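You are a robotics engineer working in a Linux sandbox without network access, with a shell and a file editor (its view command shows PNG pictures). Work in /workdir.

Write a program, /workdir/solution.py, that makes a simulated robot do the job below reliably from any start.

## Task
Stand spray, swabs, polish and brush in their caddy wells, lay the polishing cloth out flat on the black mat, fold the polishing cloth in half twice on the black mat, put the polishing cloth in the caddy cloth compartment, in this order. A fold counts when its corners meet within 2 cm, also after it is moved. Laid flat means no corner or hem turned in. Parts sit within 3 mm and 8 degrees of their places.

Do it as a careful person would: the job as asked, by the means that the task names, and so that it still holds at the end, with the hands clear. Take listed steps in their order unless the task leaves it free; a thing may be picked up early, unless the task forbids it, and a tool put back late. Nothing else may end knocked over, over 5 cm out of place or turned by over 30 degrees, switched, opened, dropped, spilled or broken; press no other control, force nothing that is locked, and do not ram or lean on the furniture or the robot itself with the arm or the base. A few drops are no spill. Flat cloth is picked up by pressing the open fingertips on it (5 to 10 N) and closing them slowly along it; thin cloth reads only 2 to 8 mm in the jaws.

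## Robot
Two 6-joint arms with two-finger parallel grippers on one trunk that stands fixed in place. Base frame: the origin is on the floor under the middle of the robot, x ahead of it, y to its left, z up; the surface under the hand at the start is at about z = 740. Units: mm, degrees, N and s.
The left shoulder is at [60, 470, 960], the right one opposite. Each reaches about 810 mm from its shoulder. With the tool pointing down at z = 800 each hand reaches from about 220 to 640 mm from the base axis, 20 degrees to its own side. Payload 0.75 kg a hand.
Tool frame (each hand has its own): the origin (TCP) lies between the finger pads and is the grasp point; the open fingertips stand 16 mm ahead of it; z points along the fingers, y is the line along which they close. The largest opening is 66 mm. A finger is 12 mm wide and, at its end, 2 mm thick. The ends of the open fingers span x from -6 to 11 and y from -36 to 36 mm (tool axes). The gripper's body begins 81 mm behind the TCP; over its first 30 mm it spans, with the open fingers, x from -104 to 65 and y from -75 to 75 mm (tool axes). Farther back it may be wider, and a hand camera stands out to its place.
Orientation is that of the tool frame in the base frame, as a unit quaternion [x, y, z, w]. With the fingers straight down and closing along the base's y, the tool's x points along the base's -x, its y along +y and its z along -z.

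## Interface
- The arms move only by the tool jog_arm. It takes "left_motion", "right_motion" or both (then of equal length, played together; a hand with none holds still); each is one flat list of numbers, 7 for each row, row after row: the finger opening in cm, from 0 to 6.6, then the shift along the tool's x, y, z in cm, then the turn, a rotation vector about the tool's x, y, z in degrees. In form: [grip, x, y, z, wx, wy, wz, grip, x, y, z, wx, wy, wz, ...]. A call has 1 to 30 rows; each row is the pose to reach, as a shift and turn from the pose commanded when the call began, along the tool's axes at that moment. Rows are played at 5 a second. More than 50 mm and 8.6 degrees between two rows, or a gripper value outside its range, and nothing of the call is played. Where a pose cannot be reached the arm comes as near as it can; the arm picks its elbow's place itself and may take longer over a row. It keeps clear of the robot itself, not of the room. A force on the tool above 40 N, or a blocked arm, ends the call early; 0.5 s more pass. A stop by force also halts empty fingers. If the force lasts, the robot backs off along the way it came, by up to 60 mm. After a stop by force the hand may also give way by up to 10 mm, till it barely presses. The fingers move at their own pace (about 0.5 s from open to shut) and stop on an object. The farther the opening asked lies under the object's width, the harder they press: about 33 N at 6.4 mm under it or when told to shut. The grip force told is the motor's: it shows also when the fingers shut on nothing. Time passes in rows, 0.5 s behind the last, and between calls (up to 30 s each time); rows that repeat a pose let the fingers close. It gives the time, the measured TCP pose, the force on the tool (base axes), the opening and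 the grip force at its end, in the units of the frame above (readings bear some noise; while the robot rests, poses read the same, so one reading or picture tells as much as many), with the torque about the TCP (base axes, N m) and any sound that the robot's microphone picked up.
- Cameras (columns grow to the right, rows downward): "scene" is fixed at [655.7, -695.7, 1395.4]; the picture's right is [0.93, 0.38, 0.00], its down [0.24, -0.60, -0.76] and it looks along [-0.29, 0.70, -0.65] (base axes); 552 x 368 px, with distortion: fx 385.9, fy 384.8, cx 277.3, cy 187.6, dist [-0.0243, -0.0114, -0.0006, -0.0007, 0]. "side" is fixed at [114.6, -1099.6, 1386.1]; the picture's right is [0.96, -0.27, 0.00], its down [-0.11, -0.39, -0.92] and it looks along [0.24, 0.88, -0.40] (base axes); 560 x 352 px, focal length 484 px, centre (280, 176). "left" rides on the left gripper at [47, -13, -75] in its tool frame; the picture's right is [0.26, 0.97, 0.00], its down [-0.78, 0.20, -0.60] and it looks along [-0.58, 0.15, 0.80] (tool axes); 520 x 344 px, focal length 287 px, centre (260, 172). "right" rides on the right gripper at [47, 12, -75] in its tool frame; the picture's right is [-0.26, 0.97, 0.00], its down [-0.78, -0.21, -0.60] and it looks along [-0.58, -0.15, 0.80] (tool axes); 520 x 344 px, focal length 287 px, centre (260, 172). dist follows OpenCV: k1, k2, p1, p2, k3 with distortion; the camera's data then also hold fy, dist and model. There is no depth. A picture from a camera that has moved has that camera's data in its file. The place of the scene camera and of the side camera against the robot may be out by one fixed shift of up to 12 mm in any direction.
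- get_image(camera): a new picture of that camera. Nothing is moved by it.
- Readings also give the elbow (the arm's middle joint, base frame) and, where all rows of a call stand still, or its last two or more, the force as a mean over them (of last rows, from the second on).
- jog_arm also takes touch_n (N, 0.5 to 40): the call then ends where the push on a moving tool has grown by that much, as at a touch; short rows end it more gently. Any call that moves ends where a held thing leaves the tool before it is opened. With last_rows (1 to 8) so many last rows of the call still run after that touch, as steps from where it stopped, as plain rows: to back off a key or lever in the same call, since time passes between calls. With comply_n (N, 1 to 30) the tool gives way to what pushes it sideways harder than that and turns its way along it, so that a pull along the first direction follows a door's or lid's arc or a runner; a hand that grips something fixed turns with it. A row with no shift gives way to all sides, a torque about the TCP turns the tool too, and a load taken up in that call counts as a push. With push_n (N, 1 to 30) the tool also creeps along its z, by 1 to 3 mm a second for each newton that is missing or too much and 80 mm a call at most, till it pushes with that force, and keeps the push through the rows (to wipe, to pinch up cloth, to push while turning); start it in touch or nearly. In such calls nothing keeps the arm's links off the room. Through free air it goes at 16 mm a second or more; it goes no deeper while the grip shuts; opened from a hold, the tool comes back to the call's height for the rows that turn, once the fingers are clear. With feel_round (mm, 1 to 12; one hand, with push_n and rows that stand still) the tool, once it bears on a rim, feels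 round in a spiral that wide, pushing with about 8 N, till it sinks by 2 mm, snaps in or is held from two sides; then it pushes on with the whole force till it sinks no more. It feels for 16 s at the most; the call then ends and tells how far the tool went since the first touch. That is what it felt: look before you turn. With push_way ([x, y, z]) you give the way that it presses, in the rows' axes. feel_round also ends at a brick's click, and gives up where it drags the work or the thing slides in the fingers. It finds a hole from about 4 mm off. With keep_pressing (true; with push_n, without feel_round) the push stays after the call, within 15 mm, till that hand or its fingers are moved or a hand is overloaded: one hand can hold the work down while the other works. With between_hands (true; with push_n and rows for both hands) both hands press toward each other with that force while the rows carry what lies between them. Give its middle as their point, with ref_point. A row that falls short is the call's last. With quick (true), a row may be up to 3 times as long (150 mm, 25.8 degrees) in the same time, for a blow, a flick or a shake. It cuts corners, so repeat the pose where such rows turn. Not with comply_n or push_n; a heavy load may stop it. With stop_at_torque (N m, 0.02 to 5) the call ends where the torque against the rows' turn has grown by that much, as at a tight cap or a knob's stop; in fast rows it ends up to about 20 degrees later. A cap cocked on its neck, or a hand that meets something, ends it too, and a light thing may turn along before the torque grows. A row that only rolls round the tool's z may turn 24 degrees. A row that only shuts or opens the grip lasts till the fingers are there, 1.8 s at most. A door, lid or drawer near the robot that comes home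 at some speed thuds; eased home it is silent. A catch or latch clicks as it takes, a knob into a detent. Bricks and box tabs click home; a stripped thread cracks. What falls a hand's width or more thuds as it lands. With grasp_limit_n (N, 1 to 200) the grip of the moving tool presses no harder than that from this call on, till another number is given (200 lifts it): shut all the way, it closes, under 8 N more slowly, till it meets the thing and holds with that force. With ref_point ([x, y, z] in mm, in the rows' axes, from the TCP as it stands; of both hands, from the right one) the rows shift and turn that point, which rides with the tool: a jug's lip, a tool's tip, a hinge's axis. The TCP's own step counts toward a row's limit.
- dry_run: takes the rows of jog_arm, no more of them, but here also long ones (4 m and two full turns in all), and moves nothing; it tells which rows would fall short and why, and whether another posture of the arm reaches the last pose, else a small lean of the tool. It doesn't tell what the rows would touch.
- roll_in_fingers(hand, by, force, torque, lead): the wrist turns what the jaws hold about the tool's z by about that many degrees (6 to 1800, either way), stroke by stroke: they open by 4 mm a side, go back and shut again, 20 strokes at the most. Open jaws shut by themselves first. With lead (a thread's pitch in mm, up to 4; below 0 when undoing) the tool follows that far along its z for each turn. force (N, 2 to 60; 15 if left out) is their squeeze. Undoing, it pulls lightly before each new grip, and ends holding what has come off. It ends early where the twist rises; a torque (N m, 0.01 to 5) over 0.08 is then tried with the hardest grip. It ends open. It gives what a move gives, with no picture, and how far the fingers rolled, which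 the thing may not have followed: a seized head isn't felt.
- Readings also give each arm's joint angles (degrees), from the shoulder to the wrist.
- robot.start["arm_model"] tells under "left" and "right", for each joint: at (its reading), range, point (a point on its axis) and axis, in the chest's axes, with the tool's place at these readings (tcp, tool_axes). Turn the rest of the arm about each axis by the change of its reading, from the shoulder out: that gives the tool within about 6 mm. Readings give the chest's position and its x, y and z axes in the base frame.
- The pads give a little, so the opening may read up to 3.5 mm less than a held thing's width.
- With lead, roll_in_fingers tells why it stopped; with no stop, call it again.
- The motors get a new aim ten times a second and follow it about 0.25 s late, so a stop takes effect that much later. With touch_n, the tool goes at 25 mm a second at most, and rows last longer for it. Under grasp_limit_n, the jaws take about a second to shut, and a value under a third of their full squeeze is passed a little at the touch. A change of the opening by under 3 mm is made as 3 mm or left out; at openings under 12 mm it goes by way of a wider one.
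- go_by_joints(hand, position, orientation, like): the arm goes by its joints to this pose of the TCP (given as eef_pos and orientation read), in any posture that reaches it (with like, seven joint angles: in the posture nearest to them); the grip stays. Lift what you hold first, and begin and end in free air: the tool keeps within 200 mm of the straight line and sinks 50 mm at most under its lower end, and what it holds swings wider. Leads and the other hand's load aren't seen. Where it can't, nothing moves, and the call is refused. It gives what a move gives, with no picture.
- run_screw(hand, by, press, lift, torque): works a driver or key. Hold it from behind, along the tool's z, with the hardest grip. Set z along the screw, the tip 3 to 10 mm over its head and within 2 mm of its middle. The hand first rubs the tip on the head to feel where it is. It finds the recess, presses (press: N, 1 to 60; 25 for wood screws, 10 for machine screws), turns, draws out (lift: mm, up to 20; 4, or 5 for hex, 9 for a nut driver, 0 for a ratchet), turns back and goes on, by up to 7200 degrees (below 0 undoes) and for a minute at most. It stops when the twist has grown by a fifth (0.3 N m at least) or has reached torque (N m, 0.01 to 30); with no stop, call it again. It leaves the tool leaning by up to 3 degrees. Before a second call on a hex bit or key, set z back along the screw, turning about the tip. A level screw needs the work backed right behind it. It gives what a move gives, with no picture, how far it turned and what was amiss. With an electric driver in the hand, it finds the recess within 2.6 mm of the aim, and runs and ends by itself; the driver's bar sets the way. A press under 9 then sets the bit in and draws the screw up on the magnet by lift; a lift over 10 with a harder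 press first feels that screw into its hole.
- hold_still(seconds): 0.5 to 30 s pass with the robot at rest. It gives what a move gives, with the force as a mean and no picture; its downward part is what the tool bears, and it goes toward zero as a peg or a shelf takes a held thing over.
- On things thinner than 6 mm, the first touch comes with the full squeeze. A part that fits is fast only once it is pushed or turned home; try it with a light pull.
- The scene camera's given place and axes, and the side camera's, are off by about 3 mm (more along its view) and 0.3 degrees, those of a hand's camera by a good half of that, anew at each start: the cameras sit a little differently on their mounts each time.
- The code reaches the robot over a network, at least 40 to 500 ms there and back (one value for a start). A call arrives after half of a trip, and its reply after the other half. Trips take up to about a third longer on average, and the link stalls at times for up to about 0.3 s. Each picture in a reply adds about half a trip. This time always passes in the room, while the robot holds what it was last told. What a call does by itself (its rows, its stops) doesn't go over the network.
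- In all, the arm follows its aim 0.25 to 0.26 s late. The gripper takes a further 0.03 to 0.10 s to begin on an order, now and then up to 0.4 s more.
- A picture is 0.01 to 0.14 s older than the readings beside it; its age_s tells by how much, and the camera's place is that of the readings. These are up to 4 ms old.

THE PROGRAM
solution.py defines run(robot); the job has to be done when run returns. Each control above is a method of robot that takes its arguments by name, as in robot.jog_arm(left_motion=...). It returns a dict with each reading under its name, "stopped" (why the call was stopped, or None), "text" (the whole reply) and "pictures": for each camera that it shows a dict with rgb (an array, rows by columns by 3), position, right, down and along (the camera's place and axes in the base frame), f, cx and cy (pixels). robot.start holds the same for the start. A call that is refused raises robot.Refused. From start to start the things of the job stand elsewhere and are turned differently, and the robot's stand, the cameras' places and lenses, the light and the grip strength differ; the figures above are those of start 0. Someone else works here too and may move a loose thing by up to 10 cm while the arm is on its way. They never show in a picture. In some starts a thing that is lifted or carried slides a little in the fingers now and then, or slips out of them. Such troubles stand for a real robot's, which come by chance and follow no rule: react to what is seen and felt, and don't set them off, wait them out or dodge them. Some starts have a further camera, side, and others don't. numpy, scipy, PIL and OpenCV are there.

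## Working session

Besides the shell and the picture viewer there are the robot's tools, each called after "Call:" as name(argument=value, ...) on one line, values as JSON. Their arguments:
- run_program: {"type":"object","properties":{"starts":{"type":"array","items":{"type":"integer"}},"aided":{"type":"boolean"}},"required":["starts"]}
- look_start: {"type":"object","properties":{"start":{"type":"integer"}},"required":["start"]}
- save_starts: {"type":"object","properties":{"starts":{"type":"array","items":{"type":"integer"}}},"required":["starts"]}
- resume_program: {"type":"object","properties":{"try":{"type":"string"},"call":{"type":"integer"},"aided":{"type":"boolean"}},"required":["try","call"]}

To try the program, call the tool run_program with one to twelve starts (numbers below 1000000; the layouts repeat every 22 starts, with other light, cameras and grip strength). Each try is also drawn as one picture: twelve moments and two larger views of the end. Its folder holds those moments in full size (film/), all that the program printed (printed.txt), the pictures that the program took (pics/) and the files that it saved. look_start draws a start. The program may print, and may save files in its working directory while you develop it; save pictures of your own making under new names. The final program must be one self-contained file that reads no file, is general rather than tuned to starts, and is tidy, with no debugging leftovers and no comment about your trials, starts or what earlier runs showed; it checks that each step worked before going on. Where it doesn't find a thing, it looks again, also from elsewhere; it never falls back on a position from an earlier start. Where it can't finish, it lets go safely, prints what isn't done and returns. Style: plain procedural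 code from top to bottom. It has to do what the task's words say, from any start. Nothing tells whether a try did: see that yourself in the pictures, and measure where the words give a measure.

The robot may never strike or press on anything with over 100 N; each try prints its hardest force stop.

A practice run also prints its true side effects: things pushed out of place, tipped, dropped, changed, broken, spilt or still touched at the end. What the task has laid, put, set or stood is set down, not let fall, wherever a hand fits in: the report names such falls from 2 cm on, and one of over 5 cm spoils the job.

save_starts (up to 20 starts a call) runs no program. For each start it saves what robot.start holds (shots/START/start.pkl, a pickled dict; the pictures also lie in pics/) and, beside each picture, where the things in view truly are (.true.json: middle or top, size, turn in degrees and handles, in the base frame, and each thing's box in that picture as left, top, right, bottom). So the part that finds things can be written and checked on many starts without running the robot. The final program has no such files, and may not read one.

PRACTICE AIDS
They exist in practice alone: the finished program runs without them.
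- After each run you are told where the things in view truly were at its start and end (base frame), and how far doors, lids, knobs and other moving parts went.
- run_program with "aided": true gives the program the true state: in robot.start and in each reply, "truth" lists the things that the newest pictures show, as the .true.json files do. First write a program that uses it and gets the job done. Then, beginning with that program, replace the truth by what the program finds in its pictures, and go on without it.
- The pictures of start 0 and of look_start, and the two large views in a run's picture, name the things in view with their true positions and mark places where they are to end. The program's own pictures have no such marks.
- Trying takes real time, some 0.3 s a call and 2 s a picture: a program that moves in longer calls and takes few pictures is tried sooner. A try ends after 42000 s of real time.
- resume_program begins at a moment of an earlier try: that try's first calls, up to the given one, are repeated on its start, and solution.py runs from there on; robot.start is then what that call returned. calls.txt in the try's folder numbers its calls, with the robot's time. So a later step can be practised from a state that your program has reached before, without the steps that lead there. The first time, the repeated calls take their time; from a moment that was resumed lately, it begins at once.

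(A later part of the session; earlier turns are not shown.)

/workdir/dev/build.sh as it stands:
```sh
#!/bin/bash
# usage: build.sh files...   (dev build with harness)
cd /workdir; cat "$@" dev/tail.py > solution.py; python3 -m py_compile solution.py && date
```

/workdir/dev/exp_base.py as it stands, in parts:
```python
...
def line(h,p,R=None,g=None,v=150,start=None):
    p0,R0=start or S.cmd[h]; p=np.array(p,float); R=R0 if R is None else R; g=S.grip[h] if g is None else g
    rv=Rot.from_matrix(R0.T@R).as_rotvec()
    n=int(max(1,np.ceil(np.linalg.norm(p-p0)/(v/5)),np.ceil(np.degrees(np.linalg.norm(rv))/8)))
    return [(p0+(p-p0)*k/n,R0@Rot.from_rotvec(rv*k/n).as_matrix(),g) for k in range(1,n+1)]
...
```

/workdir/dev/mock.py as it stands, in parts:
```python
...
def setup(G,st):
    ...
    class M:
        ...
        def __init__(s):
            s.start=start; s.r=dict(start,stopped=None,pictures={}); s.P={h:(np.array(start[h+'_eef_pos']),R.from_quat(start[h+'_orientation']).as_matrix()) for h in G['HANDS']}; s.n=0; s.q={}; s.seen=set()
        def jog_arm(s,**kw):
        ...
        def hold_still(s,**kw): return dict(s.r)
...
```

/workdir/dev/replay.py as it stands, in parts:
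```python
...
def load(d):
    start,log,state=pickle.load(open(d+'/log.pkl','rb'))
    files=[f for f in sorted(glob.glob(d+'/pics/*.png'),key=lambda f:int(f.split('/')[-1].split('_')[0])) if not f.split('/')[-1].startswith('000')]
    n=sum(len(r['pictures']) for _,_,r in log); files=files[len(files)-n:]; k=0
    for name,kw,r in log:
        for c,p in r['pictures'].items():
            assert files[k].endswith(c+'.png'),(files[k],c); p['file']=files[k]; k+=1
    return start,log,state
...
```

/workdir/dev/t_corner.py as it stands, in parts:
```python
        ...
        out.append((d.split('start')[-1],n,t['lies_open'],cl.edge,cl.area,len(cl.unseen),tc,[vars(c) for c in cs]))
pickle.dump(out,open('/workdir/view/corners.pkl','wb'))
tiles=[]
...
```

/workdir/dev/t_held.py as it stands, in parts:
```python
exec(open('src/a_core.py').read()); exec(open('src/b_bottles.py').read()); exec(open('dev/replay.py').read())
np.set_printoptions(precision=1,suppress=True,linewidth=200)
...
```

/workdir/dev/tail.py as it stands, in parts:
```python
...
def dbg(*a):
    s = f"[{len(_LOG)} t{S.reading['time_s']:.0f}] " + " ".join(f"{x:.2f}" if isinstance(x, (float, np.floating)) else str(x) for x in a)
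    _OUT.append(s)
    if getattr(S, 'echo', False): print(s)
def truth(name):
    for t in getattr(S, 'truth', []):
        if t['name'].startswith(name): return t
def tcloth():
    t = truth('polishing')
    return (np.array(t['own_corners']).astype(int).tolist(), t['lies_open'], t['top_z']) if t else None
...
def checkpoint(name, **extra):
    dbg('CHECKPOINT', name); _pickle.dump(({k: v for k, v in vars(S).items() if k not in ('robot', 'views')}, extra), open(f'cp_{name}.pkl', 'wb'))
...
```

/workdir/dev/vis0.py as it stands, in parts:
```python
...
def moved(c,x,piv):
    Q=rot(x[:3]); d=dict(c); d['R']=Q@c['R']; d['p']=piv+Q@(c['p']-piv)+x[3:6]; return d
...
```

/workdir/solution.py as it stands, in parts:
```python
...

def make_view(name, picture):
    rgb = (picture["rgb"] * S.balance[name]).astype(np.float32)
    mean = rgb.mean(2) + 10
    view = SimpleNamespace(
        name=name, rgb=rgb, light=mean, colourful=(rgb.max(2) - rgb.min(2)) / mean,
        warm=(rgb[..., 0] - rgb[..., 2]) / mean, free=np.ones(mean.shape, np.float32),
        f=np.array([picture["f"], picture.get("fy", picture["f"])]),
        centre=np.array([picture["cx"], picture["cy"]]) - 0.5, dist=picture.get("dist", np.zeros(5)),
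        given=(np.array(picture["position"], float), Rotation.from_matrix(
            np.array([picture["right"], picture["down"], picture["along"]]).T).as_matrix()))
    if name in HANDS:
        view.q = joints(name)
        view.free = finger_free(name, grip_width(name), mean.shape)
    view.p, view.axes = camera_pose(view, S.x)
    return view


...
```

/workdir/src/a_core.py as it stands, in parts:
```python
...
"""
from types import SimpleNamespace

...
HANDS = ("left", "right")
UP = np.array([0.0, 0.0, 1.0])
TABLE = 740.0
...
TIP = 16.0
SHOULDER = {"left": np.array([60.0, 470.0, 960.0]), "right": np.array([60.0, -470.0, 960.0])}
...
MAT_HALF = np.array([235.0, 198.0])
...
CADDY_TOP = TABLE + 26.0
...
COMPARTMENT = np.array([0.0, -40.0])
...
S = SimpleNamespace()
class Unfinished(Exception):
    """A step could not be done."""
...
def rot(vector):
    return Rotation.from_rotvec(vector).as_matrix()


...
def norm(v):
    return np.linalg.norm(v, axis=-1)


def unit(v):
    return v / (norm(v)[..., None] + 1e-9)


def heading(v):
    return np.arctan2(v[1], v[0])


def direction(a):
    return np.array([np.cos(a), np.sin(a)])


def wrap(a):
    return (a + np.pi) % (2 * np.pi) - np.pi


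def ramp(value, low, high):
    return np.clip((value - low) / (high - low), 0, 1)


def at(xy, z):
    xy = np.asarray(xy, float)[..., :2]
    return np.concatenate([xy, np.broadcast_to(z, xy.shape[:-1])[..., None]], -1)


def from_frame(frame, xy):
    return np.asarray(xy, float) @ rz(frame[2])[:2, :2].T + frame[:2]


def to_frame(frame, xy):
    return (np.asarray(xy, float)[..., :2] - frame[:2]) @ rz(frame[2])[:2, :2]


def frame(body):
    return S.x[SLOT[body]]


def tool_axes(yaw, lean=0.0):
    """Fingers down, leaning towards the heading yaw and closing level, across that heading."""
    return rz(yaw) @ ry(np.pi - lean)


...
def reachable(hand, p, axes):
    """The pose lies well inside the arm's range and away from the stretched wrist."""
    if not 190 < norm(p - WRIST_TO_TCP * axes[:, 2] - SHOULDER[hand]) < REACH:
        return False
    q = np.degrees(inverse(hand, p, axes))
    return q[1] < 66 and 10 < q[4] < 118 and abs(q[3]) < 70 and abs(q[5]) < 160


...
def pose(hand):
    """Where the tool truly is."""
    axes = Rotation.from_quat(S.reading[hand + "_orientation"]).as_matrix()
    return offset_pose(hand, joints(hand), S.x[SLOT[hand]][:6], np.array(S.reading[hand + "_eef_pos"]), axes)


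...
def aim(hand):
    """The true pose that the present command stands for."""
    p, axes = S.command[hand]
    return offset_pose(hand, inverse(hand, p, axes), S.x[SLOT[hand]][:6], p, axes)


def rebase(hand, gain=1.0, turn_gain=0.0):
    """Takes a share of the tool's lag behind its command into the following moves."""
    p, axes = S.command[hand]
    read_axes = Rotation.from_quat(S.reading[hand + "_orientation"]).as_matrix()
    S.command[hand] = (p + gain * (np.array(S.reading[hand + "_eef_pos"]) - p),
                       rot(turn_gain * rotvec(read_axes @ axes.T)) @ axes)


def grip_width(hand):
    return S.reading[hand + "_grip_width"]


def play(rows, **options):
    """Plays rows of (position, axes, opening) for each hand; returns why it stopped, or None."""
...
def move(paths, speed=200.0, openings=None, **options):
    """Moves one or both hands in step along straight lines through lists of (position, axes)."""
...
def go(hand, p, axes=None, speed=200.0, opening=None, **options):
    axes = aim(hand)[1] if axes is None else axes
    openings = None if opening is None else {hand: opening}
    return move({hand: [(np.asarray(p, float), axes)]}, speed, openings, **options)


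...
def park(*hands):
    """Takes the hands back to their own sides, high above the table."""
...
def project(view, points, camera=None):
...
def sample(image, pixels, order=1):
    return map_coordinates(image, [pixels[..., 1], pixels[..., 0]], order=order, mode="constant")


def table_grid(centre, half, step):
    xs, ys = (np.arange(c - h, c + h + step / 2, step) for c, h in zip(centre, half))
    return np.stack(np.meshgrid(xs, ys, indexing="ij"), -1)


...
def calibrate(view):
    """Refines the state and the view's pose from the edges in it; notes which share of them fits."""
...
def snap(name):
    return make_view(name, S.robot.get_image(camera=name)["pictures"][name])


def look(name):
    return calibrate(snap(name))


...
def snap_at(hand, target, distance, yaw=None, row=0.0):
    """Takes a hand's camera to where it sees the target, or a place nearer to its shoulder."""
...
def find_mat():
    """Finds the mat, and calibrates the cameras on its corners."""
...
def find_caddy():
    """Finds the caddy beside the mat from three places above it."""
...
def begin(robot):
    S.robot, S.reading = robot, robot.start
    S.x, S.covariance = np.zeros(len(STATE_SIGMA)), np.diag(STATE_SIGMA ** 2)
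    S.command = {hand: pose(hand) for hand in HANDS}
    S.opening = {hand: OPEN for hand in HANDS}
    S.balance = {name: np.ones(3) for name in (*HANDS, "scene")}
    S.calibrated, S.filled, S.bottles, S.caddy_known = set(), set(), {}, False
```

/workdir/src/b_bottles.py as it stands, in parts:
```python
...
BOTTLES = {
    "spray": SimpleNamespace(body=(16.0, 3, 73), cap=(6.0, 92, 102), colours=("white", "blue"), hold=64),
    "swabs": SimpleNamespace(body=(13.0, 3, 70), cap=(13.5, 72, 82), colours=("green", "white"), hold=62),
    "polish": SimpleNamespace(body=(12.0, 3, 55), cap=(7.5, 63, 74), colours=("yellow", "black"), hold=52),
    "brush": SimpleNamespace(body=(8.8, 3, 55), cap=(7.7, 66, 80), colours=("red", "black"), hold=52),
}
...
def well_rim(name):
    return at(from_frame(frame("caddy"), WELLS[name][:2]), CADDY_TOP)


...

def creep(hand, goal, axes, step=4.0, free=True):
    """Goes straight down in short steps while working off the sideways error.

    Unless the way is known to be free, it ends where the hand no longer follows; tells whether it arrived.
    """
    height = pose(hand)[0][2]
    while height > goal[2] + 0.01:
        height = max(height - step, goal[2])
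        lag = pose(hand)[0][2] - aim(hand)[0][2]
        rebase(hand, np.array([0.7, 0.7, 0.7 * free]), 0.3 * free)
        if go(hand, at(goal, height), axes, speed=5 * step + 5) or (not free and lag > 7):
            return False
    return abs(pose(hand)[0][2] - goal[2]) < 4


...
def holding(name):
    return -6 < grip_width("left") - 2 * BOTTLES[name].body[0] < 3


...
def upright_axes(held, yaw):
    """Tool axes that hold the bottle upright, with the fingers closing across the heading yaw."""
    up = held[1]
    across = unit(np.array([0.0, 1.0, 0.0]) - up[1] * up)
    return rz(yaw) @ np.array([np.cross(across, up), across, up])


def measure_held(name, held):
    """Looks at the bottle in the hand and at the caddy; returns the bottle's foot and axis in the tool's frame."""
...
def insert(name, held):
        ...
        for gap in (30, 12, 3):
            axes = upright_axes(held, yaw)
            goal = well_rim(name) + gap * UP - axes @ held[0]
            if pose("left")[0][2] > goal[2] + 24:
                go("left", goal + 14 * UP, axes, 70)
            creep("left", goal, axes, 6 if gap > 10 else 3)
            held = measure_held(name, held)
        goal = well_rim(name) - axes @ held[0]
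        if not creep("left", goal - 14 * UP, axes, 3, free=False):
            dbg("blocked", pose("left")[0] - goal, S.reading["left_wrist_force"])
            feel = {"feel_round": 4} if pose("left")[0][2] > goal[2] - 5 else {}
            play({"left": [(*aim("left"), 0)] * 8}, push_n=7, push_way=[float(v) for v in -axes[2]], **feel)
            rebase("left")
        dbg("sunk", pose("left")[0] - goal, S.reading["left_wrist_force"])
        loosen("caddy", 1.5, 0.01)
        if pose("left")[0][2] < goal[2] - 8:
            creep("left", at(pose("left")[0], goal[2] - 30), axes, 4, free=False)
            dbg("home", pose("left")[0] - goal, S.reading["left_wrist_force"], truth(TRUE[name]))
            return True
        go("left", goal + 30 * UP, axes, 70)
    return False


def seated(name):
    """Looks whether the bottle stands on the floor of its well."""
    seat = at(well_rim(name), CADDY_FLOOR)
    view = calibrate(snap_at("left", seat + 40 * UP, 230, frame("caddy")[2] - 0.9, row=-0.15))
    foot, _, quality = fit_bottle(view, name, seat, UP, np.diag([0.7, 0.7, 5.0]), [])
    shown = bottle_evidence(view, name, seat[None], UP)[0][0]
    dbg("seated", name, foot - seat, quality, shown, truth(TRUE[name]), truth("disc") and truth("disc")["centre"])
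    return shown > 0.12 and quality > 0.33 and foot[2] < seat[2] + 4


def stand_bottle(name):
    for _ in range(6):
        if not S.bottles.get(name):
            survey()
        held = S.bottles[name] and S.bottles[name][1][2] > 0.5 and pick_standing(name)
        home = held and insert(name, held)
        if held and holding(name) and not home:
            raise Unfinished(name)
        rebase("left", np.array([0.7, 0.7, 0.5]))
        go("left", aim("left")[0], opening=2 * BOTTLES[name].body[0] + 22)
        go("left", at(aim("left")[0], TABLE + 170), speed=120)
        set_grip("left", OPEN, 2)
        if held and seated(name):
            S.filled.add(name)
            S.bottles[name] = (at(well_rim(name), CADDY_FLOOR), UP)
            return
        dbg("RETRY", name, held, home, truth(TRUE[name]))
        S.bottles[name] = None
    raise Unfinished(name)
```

```bash
cd /workdir && cp src/b_bottles.py dev/bak_b2.py && cp src/c_hands.py dev/bak_h1.py && cp src/c_see.py dev/bak_s1.py && python3 - <<'EOF'
p='src/b_bottles.py'; s=open(p).read()
s=s.replace('''def creep(hand, goal, axes, step=4.0, free=True):
    """Goes straight down in short steps while working off the sideways error.

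    Unless the way is known to be free, it ends where the hand no longer follows; tells whether it arrived.
    """
    height = pose(hand)[0][2]
    while height > goal[2] + 0.01:
        height = max(height - step, goal[2])
        lag = pose(hand)[0][2] - aim(hand)[0][2]
''','''def creep(hand, goal, axes, step=4.0, free_above=0.0):
    """Goes straight down in short steps while working off the sideways error.

    Below the height free_above it ends where the hand no longer follows; tells whether it arrived.
    """
    height = pose(hand)[0][2]
    while height > goal[2] + 0.01:
        height = max(height - step, goal[2])
        free = pose(hand)[0][2] > free_above
        lag = pose(hand)[0][2] - aim(hand)[0][2]
''')
s=s.replace('goal - 14 * UP, axes, 3, free=False)','goal - 14 * UP, axes, 3, free_above=goal[2] + 2.5)')
s=s.replace('goal[2] - 30), axes, 4, free=False)','goal[2] - 30), axes, 4, free_above=np.inf)')
s=s.replace('''        go("left", goal + 30 * UP, axes, 70)
    return False

''','''        go("left", goal + 30 * UP, axes, 70)
        held = measure_held(name, held)
        if not holding(name):
            return False
        if norm(held[1] - first.T @ UP) > 0.09:
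            break
    stand_back(name, held, (start, via), height, heading(-first[:, 0]))
    return False


def stand_back(name, held, route, height, yaw):
    """Stands the held bottle on the table where it came from."""
    axes = upright_axes(held, yaw)
    for xy in (well_rim(name), *route[::-1]):
        go("left", at(xy, height + 6) - axes @ held[0], axes, 130)
        rebase("left", 0.5, 0.3)
    goal = at(route[0], TABLE) - axes @ held[0]
    creep("left", goal - 8 * UP, axes, 4, free_above=goal[2] + 4)

''')
s=s.replace('''        if held and holding(name) and not home:
            raise Unfinished(name)
''','')
s=s.replace("if held and seated(name):","if home and seated(name):")
s=s.replace('''    raise Unfinished(name)
''','''    raise Unfinished(f"the {name} would not go into its well")
''')
open(p,'w').write(s)
EOF
cat > src/c_see.py <<'EOF'


# ---------------------------------------------------------------- seeing the cloth

SIDE = 298.0
CELL = 1.5


def cloth_colour(view):
    r, g, b = np.moveaxis(view.rgb / view.light[..., None], -1, 0)
    return ramp(b - r, 0.12, 0.42) * ramp(b - g, -0.05, 0.05) * ramp(g - r, 0.03, 0.13)


def cloth_layers(views, xy, z):
    """For each view, how cloth-coloured these points look; nan where it does not see them."""
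    layers = []
    for view in views:
        pixels = project(view, at(xy, z))
        layers.append(np.where(sample(view.free, pixels) > 0.99, sample(cloth_colour(view), pixels), np.nan))
    return np.array(layers)


def map_cloth(views, z=TABLE + 2):
    """The anticlockwise outline, in steps of 1 mm, of what all views show as cloth at this height, or None."""
    grid = table_grid(frame("mat")[:2] + [20, 60], (380, 440), CELL)
    shown = (np.nan_to_num(np.fmin.reduce(cloth_layers(views, grid, z))) > 0.5).astype(np.uint8)
    for operation, size in ((cv2.MORPH_OPEN, 3), (cv2.MORPH_CLOSE, 5)):
        shown = cv2.morphologyEx(shown, operation, np.ones((size, size), np.uint8))
    contours = cv2.findContours(shown, cv2.RETR_EXTERNAL, cv2.CHAIN_APPROX_NONE)[0]
    contour = max(contours, key=cv2.contourArea, default=None)
    if contour is None or cv2.contourArea(contour) * CELL ** 2 < 3000:
        return None
    edge = gaussian_filter1d(grid[contour[:, 0, 1], contour[:, 0, 0]], 1.2, axis=0, mode="wrap")
    if cv2.contourArea(edge.astype(np.float32), True) < 0:
        edge = edge[::-1]
    length = np.r_[0, np.cumsum(norm(np.diff(edge, axis=0)))]
    edge = np.stack([np.interp(np.arange(length[-1]), length, column) for column in edge.T], -1)
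    inward = unit(np.roll(edge, -2, 0) - np.roll(edge, 2, 0))[:, ::-1] * [-1, 1]
    edge -= CELL / 2 * inward
    moments = cv2.moments(edge.astype(np.float32))
    unseen = np.isnan(cloth_layers(views, edge - 5 * inward, z)).all(0)
    return SimpleNamespace(views=views, edge=edge, inward=inward, unseen=edge[unseen], share=moments["m00"] / SIDE ** 2,
                           middle=np.array([moments["m10"], moments["m01"]]) / moments["m00"])


def see_cloth():
    """Maps the cloth with both hands' cameras, and looks again where its outline leaves their sight."""
    cloth = map_cloth([snap("scene")])
    guess, spread, views = cloth.middle if cloth else frame("mat")[:2], 70.0, []
    for _ in range(3):
        for hand in HANDS:
            across = direction(heading(guess - SHOULDER[hand][:2]) + np.pi / 2)
            for shift in (-spread, spread):
                views.append(calibrate(snap_at(hand, at(guess + shift * across, TABLE), 400, row=0.05)))
            park(hand)
        cloth = map_cloth(views)
        if cloth and len(cloth.unseen) < 8:
            break
        guess, spread = (cloth.unseen.mean(0), spread) if cloth else (frame("mat")[:2], 2 * spread)
    return cloth


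def sight_shift(view, cloth, point, radius):
    """How far the outline round a point lies from where it was mapped; None if it is no longer there."""
    near = norm(cloth.edge - point) < radius
    lines = cloth.edge[near, None] + cloth.inward[near, None] * np.arange(-11.75, 12, 0.5)[:, None]
    profiles = cloth_layers([view], lines, TABLE + 2)[0]
    seen = np.isfinite(profiles).all(1)
    found = seen & (profiles[:, :3].mean(1) < 0.3) & (profiles[:, -3:].mean(1) > 0.7)
    dbg("sight_shift", view.name, near.sum(), seen.sum(), found.sum())
    if found.sum() < 0.5 * seen.sum():
        return None
    normals, depths = cloth.inward[near][found], 12 - 0.5 * (profiles[found] > 0.5).sum(1)
    return np.linalg.solve(normals.T @ normals + 8 * np.eye(2), normals.T @ depths)


def fit_line(points):
    """A point on the line through these points, and its direction from the first to the last."""
    middle = points.mean(0)
    along = np.linalg.svd(points - middle, full_matrices=False)[2][0]
    return middle, along * np.sign(along @ (points[-1] - points[0]))


def crossing(first, second):
    (a, u), (b, v) = first, second
    return a + u * np.linalg.lstsq(np.c_[u, -v], b - a, rcond=None)[0][0]


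def fit_box(cloth, way):
    """The outline as a four-sided figure, seen along about the heading way.

    Gives the least rectangle's yaw, depth and width, the corners (near right, far right, far left, near left),
    and how far the outline falls short of the worst of them.
    """
    middle, _, angle = cv2.minAreaRect(cloth.edge.astype(np.float32))
    yaw = way + wrap(4 * (np.radians(angle) - way)) / 4
    local = to_frame(np.r_[middle, yaw], cloth.edge)
    half = np.abs(local).max(0)
    nearest = np.c_[half + local, half - local].argmin(1)
    lines = []
    for side in range(4):
        points = cloth.edge[nearest == side]
        kept = points if len(points) > 20 else cloth.edge
        for _ in range(4):
            a, u = fit_line(kept)
            off = np.abs((kept - a) @ [u[1], -u[0]])
            kept = kept[off <= np.percentile(off, 88)]
        lines.append((a, u))
    corners = np.array([crossing(lines[side], lines[(side + 1) % 4]) for side in range(4)])
    return SimpleNamespace(yaw=yaw, depth=2 * half[0], width=2 * half[1], corners=corners,
                           dent=norm(cloth.edge[:, None] - corners).min(0).max())


def find_corners(cloth):
    """The points of the outline, each with how much it looks like one of the cloth's own corners lying flat."""
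    edge, count = cloth.edge, len(cloth.edge)
    ahead, behind = unit(np.roll(edge, -18, 0) - edge), unit(edge - np.roll(edge, 18, 0))
    bend = np.arctan2(behind[:, 0] * ahead[:, 1] - behind[:, 1] * ahead[:, 0], (ahead * behind).sum(1))
    disc = table_grid((0, 0), (12, 12), 1.0).reshape(-1, 2)
    disc = disc[norm(disc) < 12]
    corners = []
    for i in np.flatnonzero((bend > 0.45) & (bend == maximum_filter1d(bend, 31, mode="wrap"))):
        lines = [fit_line(edge[(i + sign * np.arange(5, 26)) % count]) for sign in (1, -1)]
        point = crossing(*lines) if norm(crossing(*lines) - edge[i]) < 10 else edge[i]
        angle, bisector = np.arccos(np.clip(lines[0][1] @ lines[1][1], -1, 1)), unit(lines[0][1] + lines[1][1])
        inside = unit(disc) @ bisector > np.cos(angle / 2)
        wrong = np.abs(cloth_layers(cloth.views, point + disc, TABLE + 2) - inside).mean(1)
        wrong = wrong[np.isfinite(wrong)].mean() if np.isfinite(wrong).any() else 0.2
        quality = 1 / (1 + ((angle - np.pi / 2) / 0.35) ** 2) / (1 + (wrong / 0.1) ** 3)
        corners.append(SimpleNamespace(index=i, point=point, bisector=heading(bisector), quality=quality))
    return corners
EOF
cat > src/c_hands.py <<'EOF'


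# ---------------------------------------------------------------- handling cloth
# A grip is the place of the fingertips on the table with the tool's yaw and lean: (xy, yaw, lean).

# balls that enclose a hand: middle in the tool's frame, and radius
HAND_BALLS = np.array([(-80, 0, -112, 34), (0, -40, -95, 34), (0, 40, -95, 34), (45, 0, -85, 24),
                       (0, 0, -150, 45), (0, 0, -200, 45), (0, 0, -40, 30)], float)
PLATFORM_FRONT, PLATFORM_TOP = 170.0, 845.0
PRESS_DRIFT = 3.5
SIGN = {"left": 1, "right": -1}


def hand_gap(first, second):
    """The free room between two hands at these poses."""
    a, b = (p + HAND_BALLS[:, :3] @ axes.T for p, axes in (first, second))
    return (norm(a[:, None] - b) - HAND_BALLS[:, 3] - HAND_BALLS[:, 3:]).min()


def tip_pose(grip, height=0.0):
    """The tool pose whose lowest fingertip edge is this high over the grip's place."""
    xy, yaw, lean = grip
    axes = tool_axes(yaw, lean)
    return at(xy, TABLE + height) - TIP * axes[:, 2] - np.interp(lean, [-0.15, 0.15], [-6, 9]) * axes[:, 0], axes


def clear_of_room(p, axes):
    """The hand keeps off the robot's platform, and its body stays higher than the caddy."""
    x, _, z = (p + HAND_BALLS[:-1, :3] @ axes.T - HAND_BALLS[:-1, 3:]).T
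    return ((x > PLATFORM_FRONT) | (z > PLATFORM_TOP)).all() and z.min() > CADDY_TOP + 8


def grip_options(hand, xy, yaws, turn=0.0, end=None):
    """The grips at a place that the hand reaches and can then turn on its way to end, each with a cost."""
    outward = heading(xy - SHOULDER[hand][:2])
    later = outward if end is None else heading(end - SHOULDER[hand][:2])
    options = []
    for yaw in outward + wrap(np.asarray(yaws) - outward):
        twist = max(abs(yaw - outward), abs(yaw + turn - later))
        for lean in np.radians(np.arange(-28, 41, 4)) if twist < 2.7 else []:
            poses = [tip_pose((xy, yaw, lean), height) for height in (0, 50)]
            if all(reachable(hand, *goal) for goal in poses) and clear_of_room(*poses[0]):
                options.append((abs(lean) + lean ** 2 + 0.05 * twist ** 2, (xy, yaw, lean)))
    return sorted(options, key=lambda option: option[0])


def best_grips(options):
    """The cheapest grips of one or two hands that leave room between them, or None."""
    best = (np.inf, None)
    for choice in product(*options.values()):
        cost, grips = sum(cost for cost, _ in choice), [grip for _, grip in choice]
        if cost < best[0] and (len(grips) == 1 or hand_gap(*map(tip_pose, grips)) > 28):
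            best = (cost, dict(zip(options, grips)))
    return best[1]


def tipped(axes, way, angle):
    """Tips the fingers towards the heading way."""
    return rot(angle * np.array([np.sin(way), -np.cos(way), 0])) @ axes


def air_pose(hand, grip, height, way=None, roll=0.0):
    """Holds the fingertips over a grip's place, tipped towards way by roll and as much more as reach demands."""
    p, axes = tip_pose(grip, height)
    tip, outward = p + TIP * axes[:, 2], heading(p - SHOULDER[hand])
    way = outward if way is None else way
    tips = [tipped(tipped(axes, way, min(angle, 0.55)), outward, max(angle - 0.55, 0))
            for angle in np.arange(roll, 1.5, 0.04)]
    axes = next((axes for axes in tips if reachable(hand, tip - TIP * axes[:, 2], axes)), tips[0])
    return tip - TIP * axes[:, 2], axes


def shifted(grips, shift):
    return {hand: (xy + shift, yaw, lean) for hand, (xy, yaw, lean) in grips.items()}


def between(first, last, share):
    """Grips part of the way from first to last; the line between two hands turns rather than shortens."""
    middles = [np.mean([grip[0] for grip in grips.values()], 0) for grips in (first, last)]
    grips = {}
    for hand in first:
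        a, b = first[hand][0] - middles[0], last[hand][0] - middles[1]
        arm = direction(heading(a) + share * wrap(heading(b) - heading(a))) * (norm(a) + share * (norm(b) - norm(a)))
        grips[hand] = (middles[0] + share * (middles[1] - middles[0]) + arm,
                       *(u + share * (v - u) for u, v in zip(first[hand][1:], last[hand][1:])))
    return grips


def lower(goals, step=7.0):
    """Takes the hands straight down to their (position, axes) while working off the sideways error."""
    drop = max(pose(hand)[0][2] - goal[0][2] for hand, goal in goals.items())
    for rise in np.linspace(drop, 0, int(max(drop, 0) / step) + 2)[1:]:
        for hand in goals:
            rebase(hand, 0.7, 0.4)
        move({hand: [(p + rise * UP, axes)] for hand, (p, axes) in goals.items()}, 5 * step + 10)


def press(hand, force):
    """Presses the fingertips down; they stay pressed until the hand is moved."""
    play({hand: [(*aim(hand), S.opening[hand])] * 10}, push_n=force,
         push_way=[float(v) for v in -S.command[hand][1][2]])


def work_fingers(hands, opening, force):
    """Slowly takes the pressing fingertips to an opening."""
    for _ in range(3):
        count = int(max(abs(grip_width(hand) - opening) for hand in hands) / 4.5) + 2
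        rows = {hand: [(*aim(hand), width) for width in [*np.linspace(grip_width(hand), opening, count)[1:], opening]]
                for hand in hands}
        if not play(rows, **({"push_n": force} if force else {})):
            break


def touch_down(cloth, grips, opening, force, radius):
    """Presses the fingertips on the cloth, after a look at the outline within a radius of each grip.

    Returns the poses they were aimed at, or None if the cloth is no longer there.
    """
    move({hand: [air_pose(hand, grip, 170), air_pose(hand, grip, 115)] for hand, grip in grips.items()},
         openings={hand: opening for hand in grips})
    shifts = {hand: sight_shift(look(hand), cloth, grip[0], radius) for hand, grip in grips.items()}
    dbg("shifts", shifts)
    if any(shift is None for shift in shifts.values()):
        return None
    goals = {hand: tip_pose((xy + shifts[hand] - PRESS_DRIFT * unit(xy - SHOULDER[hand][:2]), yaw, lean), 6)
             for hand, (xy, yaw, lean) in grips.items()}
    move({hand: [(p + 35 * UP, axes)] for hand, (p, axes) in goals.items()})
    lower(goals)
    for hand in grips if force else []:
        press(hand, force)
    if opening: dbg("pressed", {hand: (np.degrees(grips[hand][1:]), pose(hand)[0] - tip_pose(grips[hand])[0] - at(shifts[hand], 0), snap(hand) and "") for hand in grips})
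    return goals


def rise(goals, height, speed=40.0):
    """Lifts pressing hands off the table, to this height above their (position, axes)."""
    move({hand: [(aim(hand)[0] + height * UP, aim(hand)[1])] for hand in goals}, speed)
    for hand in goals:
        rebase(hand, 0.8, 0.3)
    move({hand: [(p + height * UP, axes)] for hand, (p, axes) in goals.items()}, speed)


def pinch(cloth, grips, opening, radius, force=7.0, thickest=5.0):
    """Presses the open fingertips on the cloth and closes them along it; tells whether every hand holds it."""
    goals = touch_down(cloth, grips, opening, force, radius)
    if not goals:
        return False
    work_fingers(grips, 0.0, force)
    if max(map(grip_width, grips)) > thickest:
        dbg("thick", [grip_width(hand) for hand in grips])
        play({hand: [(*aim(hand), 0.0)] * 10 for hand in grips})
    dbg("shut", [grip_width(hand) for hand in grips])
    if not all(0.7 < grip_width(hand) < thickest for hand in grips):
        work_fingers(grips, opening + 4, force)
    rise(goals, 28)
    dbg("pinched", [grip_width(hand) for hand in grips])
    return all(0.7 < grip_width(hand) < thickest for hand in grips)


def carry(stations, way, speed):
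    """Takes the holding hands through stations of (grips, height, roll towards the heading way)."""
    move({hand: [air_pose(hand, grips[hand], height, way, roll) for grips, height, roll in stations]
          for hand in stations[0][0]}, speed)
    for hand in stations[0][0]:
        rebase(hand, 0.5, 0.3)


def drag_lay(grips, ends, way, path, roll=0.35):
    """Lifts pinched cloth till it hangs, and lays it out behind the hands as they come back against the heading way.

    The path holds their distances from the ends, and their heights.
    """
    reach, top = path[0]
    above = shifted(ends, min(reach, 210) * direction(way))
    carry([(grips, top / 2, 0), (grips, top, 0)], way, 90)
    dbg("lifted", [grip_width(hand) for hand in grips], mism())
    carry([(between(grips, above, share), top, 0) for share in (0.25, 0.5, 0.75, 1)], way, 90)
    for index, (distance, height) in enumerate(path):
        carry([(shifted(ends, distance * direction(way)), height, roll * index / (len(path) - 1))], way, 80)
        if index == 0:
            S.reading = S.robot.hold_still(seconds=1)
            dbg("hang", [grip_width(hand) for hand in grips], mism())


def let_go(ends, way, height=7.0, roll=0.35):
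    """Lowers the pinched cloth, opens the fingers and draws them back."""
    goals = {hand: air_pose(hand, grip, height, way, roll) for hand, grip in ends.items()}
    lower(goals)
    work_fingers(ends, 24.0, 0)
    move({hand: [(p - 30 * axes[:, 2] + 15 * UP, axes)] for hand, (p, axes) in goals.items()}, 60)


def smooth_out(ends, opening, height=5.0):
    """Sets the pinching fingertips down and spreads the cloth between them."""
    goals = {hand: tip_pose(grip, height) for hand, grip in ends.items()}
    lower(goals)
    work_fingers(ends, 16.0, 0)
    for hand in ends:
        press(hand, 6.0)
    work_fingers(ends, opening, 6.0)
    rise(goals, 50, 80)
EOF
sed -i 's/^from types import SimpleNamespace/from itertools import permutations, product\nfrom types import SimpleNamespace/' src/a_core.py
cat > src/d_cloth.py <<'EOF'


# ---------------------------------------------------------------- spreading the cloth

# distance from the end and height of the hands while they lay down what hangs from them
SPREAD_PATH = ((340, 300), (200, 145), (80, 35), (0, 25))
FOLD_PATH = ((195, 160), (60, 25), (0, 18))
STOW_PATH = ((152, 205), (146, 142), (42, 45), (0, 34))
HEM = 7.0


def on_mat(x, y):
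    """The place x behind the nearest line of the mat on which the hands work, and y left of its middle."""
    return from_frame(frame("mat"), (max(20 - MAT_HALF[0], 242 - frame("mat")[0]) + x, y))


def lies_on_mat(cloth):
    return (np.abs(to_frame(frame("mat"), cloth.edge)) < MAT_HALF + 4).all()


def corner_place(corner, sign):
    """Where to pinch beside a corner whose hem to the other hand leaves clockwise (1) or anticlockwise (-1).

    Also gives that hem's heading, and the yaws that close along the other hem.
    """
    held, other = corner.bisector - sign * np.pi / 4, corner.bisector + sign * np.pi / 4
    if V["kind"] == "A":
        return corner.point + V["across"] * direction(other) + V["inset"] * direction(held), held, [other, other + np.pi]
    return corner.point + V["inset"] * direction(other) + V["across"] * direction(held), held, [held, held + np.pi]


def pull(cloth, corner, sign):
    """Draws a corner to the near left (1) or near right (-1) of the mat; tells whether a hand could reach it."""
    xy, held, yaws = corner_place(corner, sign)
    way = frame("mat")[2]
    turn = 0.7 * wrap(way - sign * 0.9 - corner.bisector)
    for hand in ("right", "left"):
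        end = on_mat(65, sign * 120)
        end = end - unit(end - SHOULDER[hand][:2]) * max(norm(end - SHOULDER[hand][:2]) - 565, 0)
        grips = best_grips({hand: grip_options(hand, xy, yaws, turn, end)})
        if grips and norm(end - xy) > 45:
            if pinch(cloth, grips, V["open"], 45, thickest=9):
                ends = {hand: (end, grips[hand][1] + turn, 0.0)}
                carry([(between(grips, ends, share), 25, 0) for share in (0.3, 0.6, 1)], None, 100)
                smooth_out(ends, 56.0)
            return True
    return False


def spread(cloth, first, second):
    """Lifts the cloth by two corners and lays it out on the mat; tells whether the hands could reach them."""
    way = frame("mat")[2]
    span = SIDE / 2 - (V["inset"] + V["open"] / 2 - 2 if V["kind"] == "A" else V["across"] + 2)
    places = [corner_place(first, 1), corner_place(second, -1)]
    places = dict(zip(HANDS, sorted(places, key=lambda place: -place[0][1])))
    turns = {hand: wrap(way - SIGN[hand] * np.pi / 2 - places[hand][1]) for hand in HANDS}
    ends = {hand: on_mat(V["end"], 15 + SIGN[hand] * span) for hand in HANDS}
    grips = best_grips({hand: grip_options(hand, places[hand][0], places[hand][2], turns[hand], ends[hand])
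                        for hand in HANDS})
    if grips and pinch(cloth, grips, V["open"], 45, thickest=9):
        ends = {hand: (ends[hand], grips[hand][1] + turns[hand], 0.0) for hand in HANDS}
        drag_lay(grips, ends, way, SPREAD_PATH, 0.0 if V["press"] else 0.35)
        smooth_out(ends, V["press"]) if V["press"] else let_go(ends, way)
    return bool(grips)


def draw_flat(cloth, box):
    """Draws the cloth away by its far corners, which unrolls the near hem; tells whether there was room for it."""
    _, right, left, _ = box.corners
    along = unit(left - right)
    away = np.array([along[1], -along[0]])
    depth, side = to_frame(np.r_[(left + right) / 2, heading(away)], cloth.edge).T
    near = (depth < -SIDE / 2) & (cloth.inward @ away > 0.6)
    distance = np.clip(2 * (SIDE + depth[near].max()) + 20, 40, 110) if near.any() else 110
    x, y = to_frame(frame("mat"), (left + right) / 2)
    x = min(x + distance, MAT_HALF[0] - 70)
    distance = x - to_frame(frame("mat"), (left + right) / 2)[0]
    y += np.clip(15 - y, -distance / 3, distance / 3)
    yaw = heading(away) + np.clip(wrap(frame("mat")[2] - heading(away)), -distance / 600, distance / 600)
    goal, now = np.r_[from_frame(frame("mat"), (x, y)), yaw], np.r_[(left + right) / 2, heading(away)]
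    grips, shifts = {}, {}
    for hand, back in product(HANDS, range(110, 10, -8)):
        place = np.array([-back, SIGN[hand] * (norm(left - right) / 2 - 14)])
        start, end = from_frame(now, place), from_frame(goal, place + [0, SIGN[hand] * (SIDE - norm(left - right)) / 2])
        options = grip_options(hand, end, [heading(end - SHOULDER[hand][:2])])
        if options and options[0][1][2] < 0.65 and reachable(hand, *tip_pose((start, *options[0][1][1:]))):
            grips[hand], shifts[hand] = (start, *options[0][1][1:]), end - start
    dbg("draw_flat", distance, {hand: (to_frame(now, grips[hand][0]), shifts[hand]) for hand in grips})
    if distance < 25 or len(grips) < 2:
        return False
    goals = touch_down(cloth, grips, 0.0, 4.0, 60)
    if goals:
        move({hand: [(aim(hand)[0] + at(shifts[hand], 0), aim(hand)[1])] for hand in HANDS}, 30)
        rise({hand: (p + at(shifts[hand], 0), axes) for hand, (p, axes) in goals.items()}, 28, 20)
    return True


def open_up(cloth, history, dice):
    """Takes one step towards a flat cloth; returns its name."""
    box = fit_box(cloth, frame("mat")[2])
    far_side_whole = norm(box.corners[1] - box.corners[2]) > SIDE - 22 and \
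        norm(cloth.edge[:, None] - box.corners[1:3]).min(0).max() < 12
    if cloth.share > 0.72 and far_side_whole and history[-2:] != ["draw"] * 2 and draw_flat(cloth, box):
        return "draw"
    corners = find_corners(cloth)
    pairs = []
    for a, b in permutations(corners, 2):
        arc, chord = (b.index - a.index) % len(cloth.edge), norm(a.point - b.point)
        hem = np.exp(-((arc - SIDE + 8) / 45) ** 2) * ramp(chord, 170, 230)
        if chord > 130 and arc < len(cloth.edge) / 2:
            pairs.append((a.quality * b.quality * (0.1 + hem) * dice.uniform(0.7, 1) * (1 if a.point[1] > b.point[1] else 0.3), a, b))
    pairs.sort(key=lambda pair: -pair[0])
    dbg("corners", [(c.point, round(c.quality, 2)) for c in corners if c.quality > 0.1], "pairs", [round(pair[0], 2) for pair in pairs[:3]])
    may_pull = history[-2:] != ["pull"] * 2
    if pairs and pairs[0][0] > 0.3:
        _, a, b = pairs[0]
        if spread(cloth, a, b):
            return "spread"
        if may_pull and (pull(cloth, a, 1) or pull(cloth, b, -1)):
            return "pull"
    corners.sort(key=lambda corner: -corner.quality * dice.uniform(0.7, 1))
    if may_pull and any(pull(cloth, c, 1 if c.point[1] > cloth.middle[1] - 60 else -1) for c in corners[:3]):
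        return "pull"
    if any(spread(cloth, a, b) for _, a, b in pairs):
        return "spread"
    if any(pull(cloth, corner, sign) for corner in corners for sign in (1, -1)):
        return "pull"
    raise Unfinished("the cloth lies out of reach")


# ---------------------------------------------------------------- folding and stowing the cloth

def fold(cloth, line, insets, end, way, opening):
    """Folds the cloth along a line (left end first): lifts it there, and lays it down with its spine's middle at end.

    Tells whether the hands could reach the line.
    """
    across = heading(line[0] - line[1])
    turn = wrap(way + np.pi / 2 - across)
    places = {hand: xy - SIGN[hand] * inset * direction(across) for hand, xy, inset in zip(HANDS, line, insets)}
    span = norm(places["left"] - places["right"])
    ends = {hand: end + SIGN[hand] * span / 2 * direction(way + np.pi / 2) for hand in HANDS}
    grips = best_grips({hand: grip_options(hand, places[hand], [across, across + np.pi], turn, ends[hand])
                        for hand in HANDS})
    if grips and pinch(cloth, grips, opening, 170, V["force2"] if span < 200 else 7.0):
        ends = {hand: (ends[hand], grips[hand][1] + turn, grips[hand][2]) for hand in HANDS}
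        drag_lay(grips, ends, way, FOLD_PATH)
        let_go(ends, way)
    return bool(grips)


def fold_first(cloth, box):
    """The spine is laid askew, so that both hands reach the ends of the next fold's line."""
    near_right, far_right, far_left, near_left = box.corners
    way = frame("mat")[2] - 0.52
    end = on_mat(142, np.clip(-60 - frame("mat")[1], -18, 18)) - SIDE / 4 * direction(way)
    return fold(cloth, [(near_left + far_left) / 2, (near_right + far_right) / 2], (HEM, HEM), end, way, 30.0)


def fold_second(cloth, box):
    near_right, far_right, far_left, near_left = box.corners
    end = on_mat(35, np.clip(-20 - frame("mat")[1], -90, 90))
    return fold(cloth, [(near_left + near_right) / 2, (far_left + far_right) / 2], V["in2"], end, frame("mat")[2], V["open2"])


def stow(cloth, box):
    """Takes the folded cloth by its spine and lays it into the compartment; tells whether the hand could reach it."""
    near_right, _, _, near_left = box.corners
    way = frame("caddy")[2]
    inset, opening, along, force = V["stow"]
    xy = (near_left + near_right) / 2 + inset * direction(box.yaw)
    end = from_frame(frame("caddy"), COMPARTMENT + [-68, 0])
    yaw = box.yaw + (0 if along else np.pi / 2)
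    grips = best_grips({"left": grip_options("left", xy, [yaw, yaw + np.pi], way - box.yaw, end)})
    if grips and pinch(cloth, grips, opening, 100, force, 9):
        ends = {"left": (end, grips["left"][1] + way - box.yaw, grips["left"][2])}
        drag_lay(grips, ends, way, STOW_PATH)
        let_go(ends, way, 18)
    return bool(grips)


def fold_and_stow_cloth():
    """Looks at the cloth, takes the step that its shape calls for, and looks again."""
    folds, history, dice = None, [], np.random.default_rng(0)
    for _ in range(V["steps"]):
        park(*HANDS)
        cloth = see_cloth()
        if not cloth:
            raise Unfinished("the cloth was not found")
        box = fit_box(cloth, frame("mat")[2] - (0.52 if history[-1:] == ["fold1"] or history[-1:] == ["fold2"] and cloth.share > 0.4 else 0))
        dbg("SEE", history[-1:], cloth.share, box.depth, box.width, box.dent, np.degrees(box.yaw), to_frame(frame("mat"), cloth.middle), tcloth(), mism()); checkpoint(str(len(history)), history=history, folds=folds)
        if cloth.share > 0.95 and box.dent < 9 and lies_on_mat(cloth) and fold_first(cloth, box):
            folds, step = 1, "fold1"
        elif folds and 0.44 < cloth.share < 0.58 and box.depth < 175 and 280 < box.width < 330 and fold_second(cloth, box):
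            folds, step = 2, "fold2"
        elif folds == 2 and cloth.share < 0.33 and not lies_on_mat(cloth):
            return
        elif folds == 2 and cloth.share < 0.33 and stow(cloth, box):
            step = "stow"
        elif folds:
            return
        else:
            folds, step = None, open_up(cloth, history, dice)
        history.append(step)
    raise Unfinished("the cloth is not folded and stowed")
EOF
cat > dev/e11.py <<'EOF'


import os
START=int(os.getcwd().split('start')[-1].split('_')[0]) if 'start' in os.getcwd() else 0
def mism():
    snap('scene'); t=truth('polishing')
    if not t: return ''
    c=np.array(t['own_corners']); d=lambda i,j:int(norm(c[i]-c[j]))
    return 'D',d(0,3),d(1,2),d(0,1),d(3,2),d(0,2),d(1,3)
STARTS=[0,1,2,3,5,9,11,12,16,17,19,20]
V={}
def variant(k):
    V.update([dict(kind='B',inset=32,across=18,open=36,press=0,end=0),dict(kind='B',inset=22,across=7,open=30,press=56,end=25),dict(kind='A',inset=22,across=7,open=30,press=44,end=10)][k%3])
    V.update(steps=9,force2=[7,5][k//2%2],open2=[30,38][k%2],in2=[(7,7),(7,12),(7,4)][k//4],stow=[(12,44,0,4),(12,44,0,0),(7,30,1,6),(7,34,0,4)][k%4]); dbg('variant',V)
def run(robot):
    begin(robot); variant(STARTS.index(START))
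    park(*HANDS); find_mat(); find_caddy()
    for n in BOTTLES: stand_bottle(n)
    fold_and_stow_cloth()
EOF
dev/build.sh src/a_core.py src/b_bottles.py src/c_see.py src/c_hands.py src/d_cloth.py dev/e11.py; cat dev/t_mock8.py
```

```text
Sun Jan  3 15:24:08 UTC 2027
exec(open('dev/mock.py').read())
for st in [0,1,2,3,5,9,11,12,16,17,19,20]:
    os.getcwd=lambda:f'start{st}'
    G={}; exec(compile(open('/workdir/solution.py').read(),'sol','exec'),G); m,T=setup(G,st); S=G['S']; print(st)
    def fm(): t=T['black mat']; S.x[30:33]=[*t['top'][:2],np.radians(t['yaw']+90)]; S.x[33:36]=[*G['from_frame'](S.x[30:33],(0,345)),S.x[32]]
    c=np.array(T['polishing cloth']['own_corners'])[:,:2]; st8={'n':0}
    def see(k=None):
        global c
        if k:
            st8['n']+=1
            if st8['n']==2: return [(np.array([335.,20]),-0.9),(np.array([400.,-250]),1.2)]
            e=G['heading'](c[2]-c[3]); return [(c[3],e+.17),(c[2],e+3)]
        mt=S.x[30:33]; cy=mt[1]+8; xn=max(mt[0]-205,242)+10
        c=np.array([[xn+300,cy+150],[xn+300,cy-150],[xn,cy-150],[xn,cy+150]]); r=c.copy(); c[:,0]=xn+170; return r
    G.update(look_at=lambda h,xy,d,yaw,row=.25:G['snap_at'](h,G['at'](xy,740),d,yaw,row),map_cloth=lambda v,z:G['SimpleNamespace'](edge=G['table_grid'](np.array([max(300,S.x[30]-195)+70,min(0,S.x[31]+105)]),(75,75),5).reshape(-1,2)),find_mat=fm,see=see,snap=lambda n:None,corners=lambda t='':c,truth=lambda n:{'lies_open':1},tcloth=lambda:0,find_caddy=lambda:0,stand_bottle=lambda n:0,checkpoint=lambda *a,**k:0)
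    m.r['text']=''
    try: G['_run'](m)
    except Exception as e: print('  EXC',repr(e),[f.lineno for f in __import__('traceback').extract_tb(e.__traceback__)])
    print('  ',[o.replace('np.float64','').replace('array','') for o in G['_OUT'] if 'grips' in o][0][-60:], int(m.r['time_s']))
```

```bash
cd /workdir && cat > dev/t_mock.py <<'EOF'
"""offline check of the cloth stage: perfect arms, drawn pictures, scripted cloth"""
exec(open('dev/mock.py').read())
import cv2,time,traceback
OUT={}
for s,n,lo,edge,*_ in pickle.load(open('view/corners.pkl','rb')): OUT.setdefault(int(s),[]).append(edge)
CAM={'left':([47,-13,-75],[0.26,0.97,0],[-0.78,0.2,-0.6],[-0.58,0.15,0.8]),'right':([47,12,-75],[-0.26,0.97,0],[-0.78,-0.21,-0.6],[-0.58,-0.15,0.8])}
for st in [int(a) for a in sys.argv[1:]] or [0,2,3,5,9,11,12,16,17,19,20]:
    os.getcwd=lambda:f'start{st}'
    G={}; exec(compile(open('/workdir/solution.py').read(),'sol','exec'),G); m,T=setup(G,st); S=G['S']; print('==',st); t0=time.time()
    W={'poly':OUT.get(st,OUT[0])[0]}
    def fm(): t=T['black mat']; S.x[30:33]=[*t['top'][:2],np.radians(t['yaw']+90)]; S.x[33:36]=[*G['from_frame'](S.x[30:33],(0,345)),S.x[32]]
    def get_image(camera):
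        pic=dict(m.start['pictures'][camera])
        if camera in CAM:
            p,a=m.P[camera]; pic.update(position=p+a@CAM[camera][0],**{k:a@v for k,v in zip(('right','down','along'),CAM[camera][1:])})
        v=G['make_view'](camera,pic); im=np.full(pic['rgb'].shape,70,np.uint8); poly=W['poly']
        poly=np.concatenate([np.linspace(a,b,8) for a,b in zip(poly,np.roll(poly,-1,0))])
        cv2.fillPoly(im,[np.int32(G['project'](v,G['at'](poly,742)).clip(-5000,5000)*16)],(110,180,240),shift=4); pic['rgb']=im
        return {'pictures':{camera:pic}}
    m.get_image=get_image
    def rect(xy,yaw,d,w): return G['from_frame'](np.r_[xy,yaw],[(0,-w/2),(d,-w/2),(d,w/2),(0,w/2)])
    def hook(name,after):
        f=G[name]
        def g(*a,**k):
            r=f(*a,**k); after(r,*a); return r
        G[name]=g
    def laid(r,grips,ends,way,path,*a):
        mid=np.mean([e[0] for e in ends.values()],0); L=path[0][0]
        print('   laid',L,{h:(np.round(g[0]),np.round(np.degrees(g[1:]))) for h,g in grips.items()})
        W['poly']=rect(mid-6*G['direction'](way),way,*((272,296) if L>300 else (149,149) if len(ends)==1 or np.linalg.norm(ends['left'][0]-ends['right'][0])<200 else (149,297)))
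    hook('drag_lay',laid)
    hook('pull',lambda r,*a:r and (print('   pull'),W.update(poly=OUT.get(st,OUT[0])[1])))
    hook('draw_flat',lambda r,*a:r and (print('   draw',G['_OUT'][-4][-150:] if 0 else [o for o in G['_OUT'] if 'draw_flat' in o][-1].replace('array','')[10:]),W.update(poly=rect(G['on_mat'](25,15),S.x[32],297,297))))
    G.update(calibrate=lambda v:v,find_mat=fm,tcloth=lambda:0,mism=lambda:0,find_caddy=lambda:0,stand_bottle=lambda n:0,checkpoint=lambda *a,**k:0)
    m.r['text']=''
    try: G['_run'](m)
    except Exception as e: print('  EXC',repr(e),[f.lineno for f in traceback.extract_tb(e.__traceback__)])
    print('   t',int(m.r['time_s']),'calls',m.n,'cpu',int(time.time()-t0)); open('view/mock.txt','w').write('\n'.join(G['_OUT']))
EOF
python3 dev/t_mock.py 0 2 5 2>&1 | sed 's/array//g' | cut -c1-200 | head -50
```

```text
== 0
   pull
   laid 340 {'left': (([322.,  25.]), ([-64.,   0.])), 'right': (([ 456., -192.]), ([134.,   4.]))}
   draw raw_flat 74.47 {'left': (([-14., 134.]), ([74.3, -3. ])), 'right': (([ -14., -134.]), ([74.4, -4.9]))}
   laid 340 {'left': (([329.,  79.]), ([-91.,   0.])), 'right': (([ 315., -182.]), ([90.,  0.]))}
   draw raw_flat 74.47 {'left': (([-14., 134.]), ([74.3, -3. ])), 'right': (([ -14., -134.]), ([74.4, -4.9]))}
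   laid 340 {'left': (([329.,  79.]), ([-91.,   0.])), 'right': (([ 315., -182.]), ([90.,  0.]))}
   draw raw_flat 74.47 {'left': (([-14., 134.]), ([74.3, -3. ])), 'right': (([ -14., -134.]), ([74.4, -4.9]))}
   laid 340 {'left': (([329.,  79.]), ([-91.,   0.])), 'right': (([ 315., -182.]), ([90.,  0.]))}
   draw raw_flat 74.47 {'left': (([-14., 134.]), ([74.3, -3. ])), 'right': (([ -14., -134.]), ([74.4, -4.9]))}
  EXC Unfinished('the cloth is not folded and stowed') [36, 1509, 1490]
   t 529 calls 314 cpu 14
== 2
   pull
   laid 340 {'left': (([338.,  -7.]), ([5., 0.])), 'right': (([ 413., -250.]), ([24.,  0.]))}
   draw raw_flat 76.28 {'left': (([-62. , 133.9]), ([75.6, -7.1])), 'right': (([ -14. , -133.9]), ([76.1, -9.3]))}
   laid 340 {'left': (([329.,  37.]), ([-6.,  0.])), 'right': (([ 302., -215.]), ([-6.,  0.]))}
   draw raw_flat 76.28 {'left': (([-62. , 133.9]), ([75.6, -7.1])), 'right': (([ -14. , -133.9]), ([76.1, -9.3]))}
   laid 340 {'left': (([329.,  37.]), ([-6.,  0.])), 'right': (([ 302., -215.]), ([-6.,  0.]))}
   draw raw_flat 76.28 {'left': (([-62. , 133.9]), ([75.6, -7.1])), 'right': (([ -14. , -133.9]), ([76.1, -9.3]))}
   laid 340 {'left': (([329.,  37.]), ([-6.,  0.])), 'right': (([ 302., -215.]), ([-6.,  0.]))}
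   draw raw_flat 76.28 {'left': (([-62. , 133.9]), ([75.6, -7.1])), 'right': (([ -14. , -133.9]), ([76.1, -9.3]))}
  EXC Unfinished('the cloth is not folded and stowed') [36, 1509, 1490]
   t 516 calls 308 cpu 12
== 5
   pull
   laid 340 {'left': (([255.,  32.]), ([-78.,   0.])), 'right': (([ 337., -234.]), ([118.,   0.]))}
   draw raw_flat 44.90 {'left': (([-14. , 133.9]), ([44.6, -0.6])), 'right': (([ -14. , -133.9]), ([45.2, -2.8]))}
   laid 340 {'left': (([295., 120.]), ([-92.,   0.])), 'right': (([ 284., -164.]), ([88.,  0.]))}
   draw raw_flat 44.90 {'left': (([-14. , 133.9]), ([44.6, -0.6])), 'right': (([ -14. , -133.9]), ([45.2, -2.8]))}
   laid 340 {'left': (([295., 120.]), ([-92.,   0.])), 'right': (([ 284., -164.]), ([88.,  0.]))}
   draw raw_flat 44.90 {'left': (([-14. , 133.9]), ([44.6, -0.6])), 'right': (([ -14. , -133.9]), ([45.2, -2.8]))}
   laid 340 {'left': (([295., 120.]), ([-92.,   0.])), 'right': (([ 284., -164.]), ([88.,  0.]))}
   draw raw_flat 44.90 {'left': (([-14. , 133.9]), ([44.6, -0.6])), 'right': (([ -14. , -133.9]), ([45.2, -2.8]))}
  EXC Unfinished('the cloth is not folded and stowed') [36, 1509, 1490]
   t 515 calls 309 cpu 12
```

```bash
cd /workdir && grep SEE view/mock.txt | cut -c1-150 | head -5
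```

```text
[0 t14] SEE [] 0.35 202.15 281.44 57.51 35.27 [  58.8 -139.3] 0 0
[0 t55] SEE ['pull'] 0.60 235.73 297.08 24.62 18.05 [-46.3 -44.7] 0 0
[0 t127] SEE ['spread'] 0.91 273.96 297.36 1.80 -1.96 [-15.9  15. ] 0 0
[0 t180] SEE ['draw'] 0.66 298.13 298.80 4.77 -2.02 [-37.1  12.3] 0 0
[0 t251] SEE ['spread'] 0.91 273.96 297.36 1.80 -1.96 [-15.9  15. ] 0 0
```

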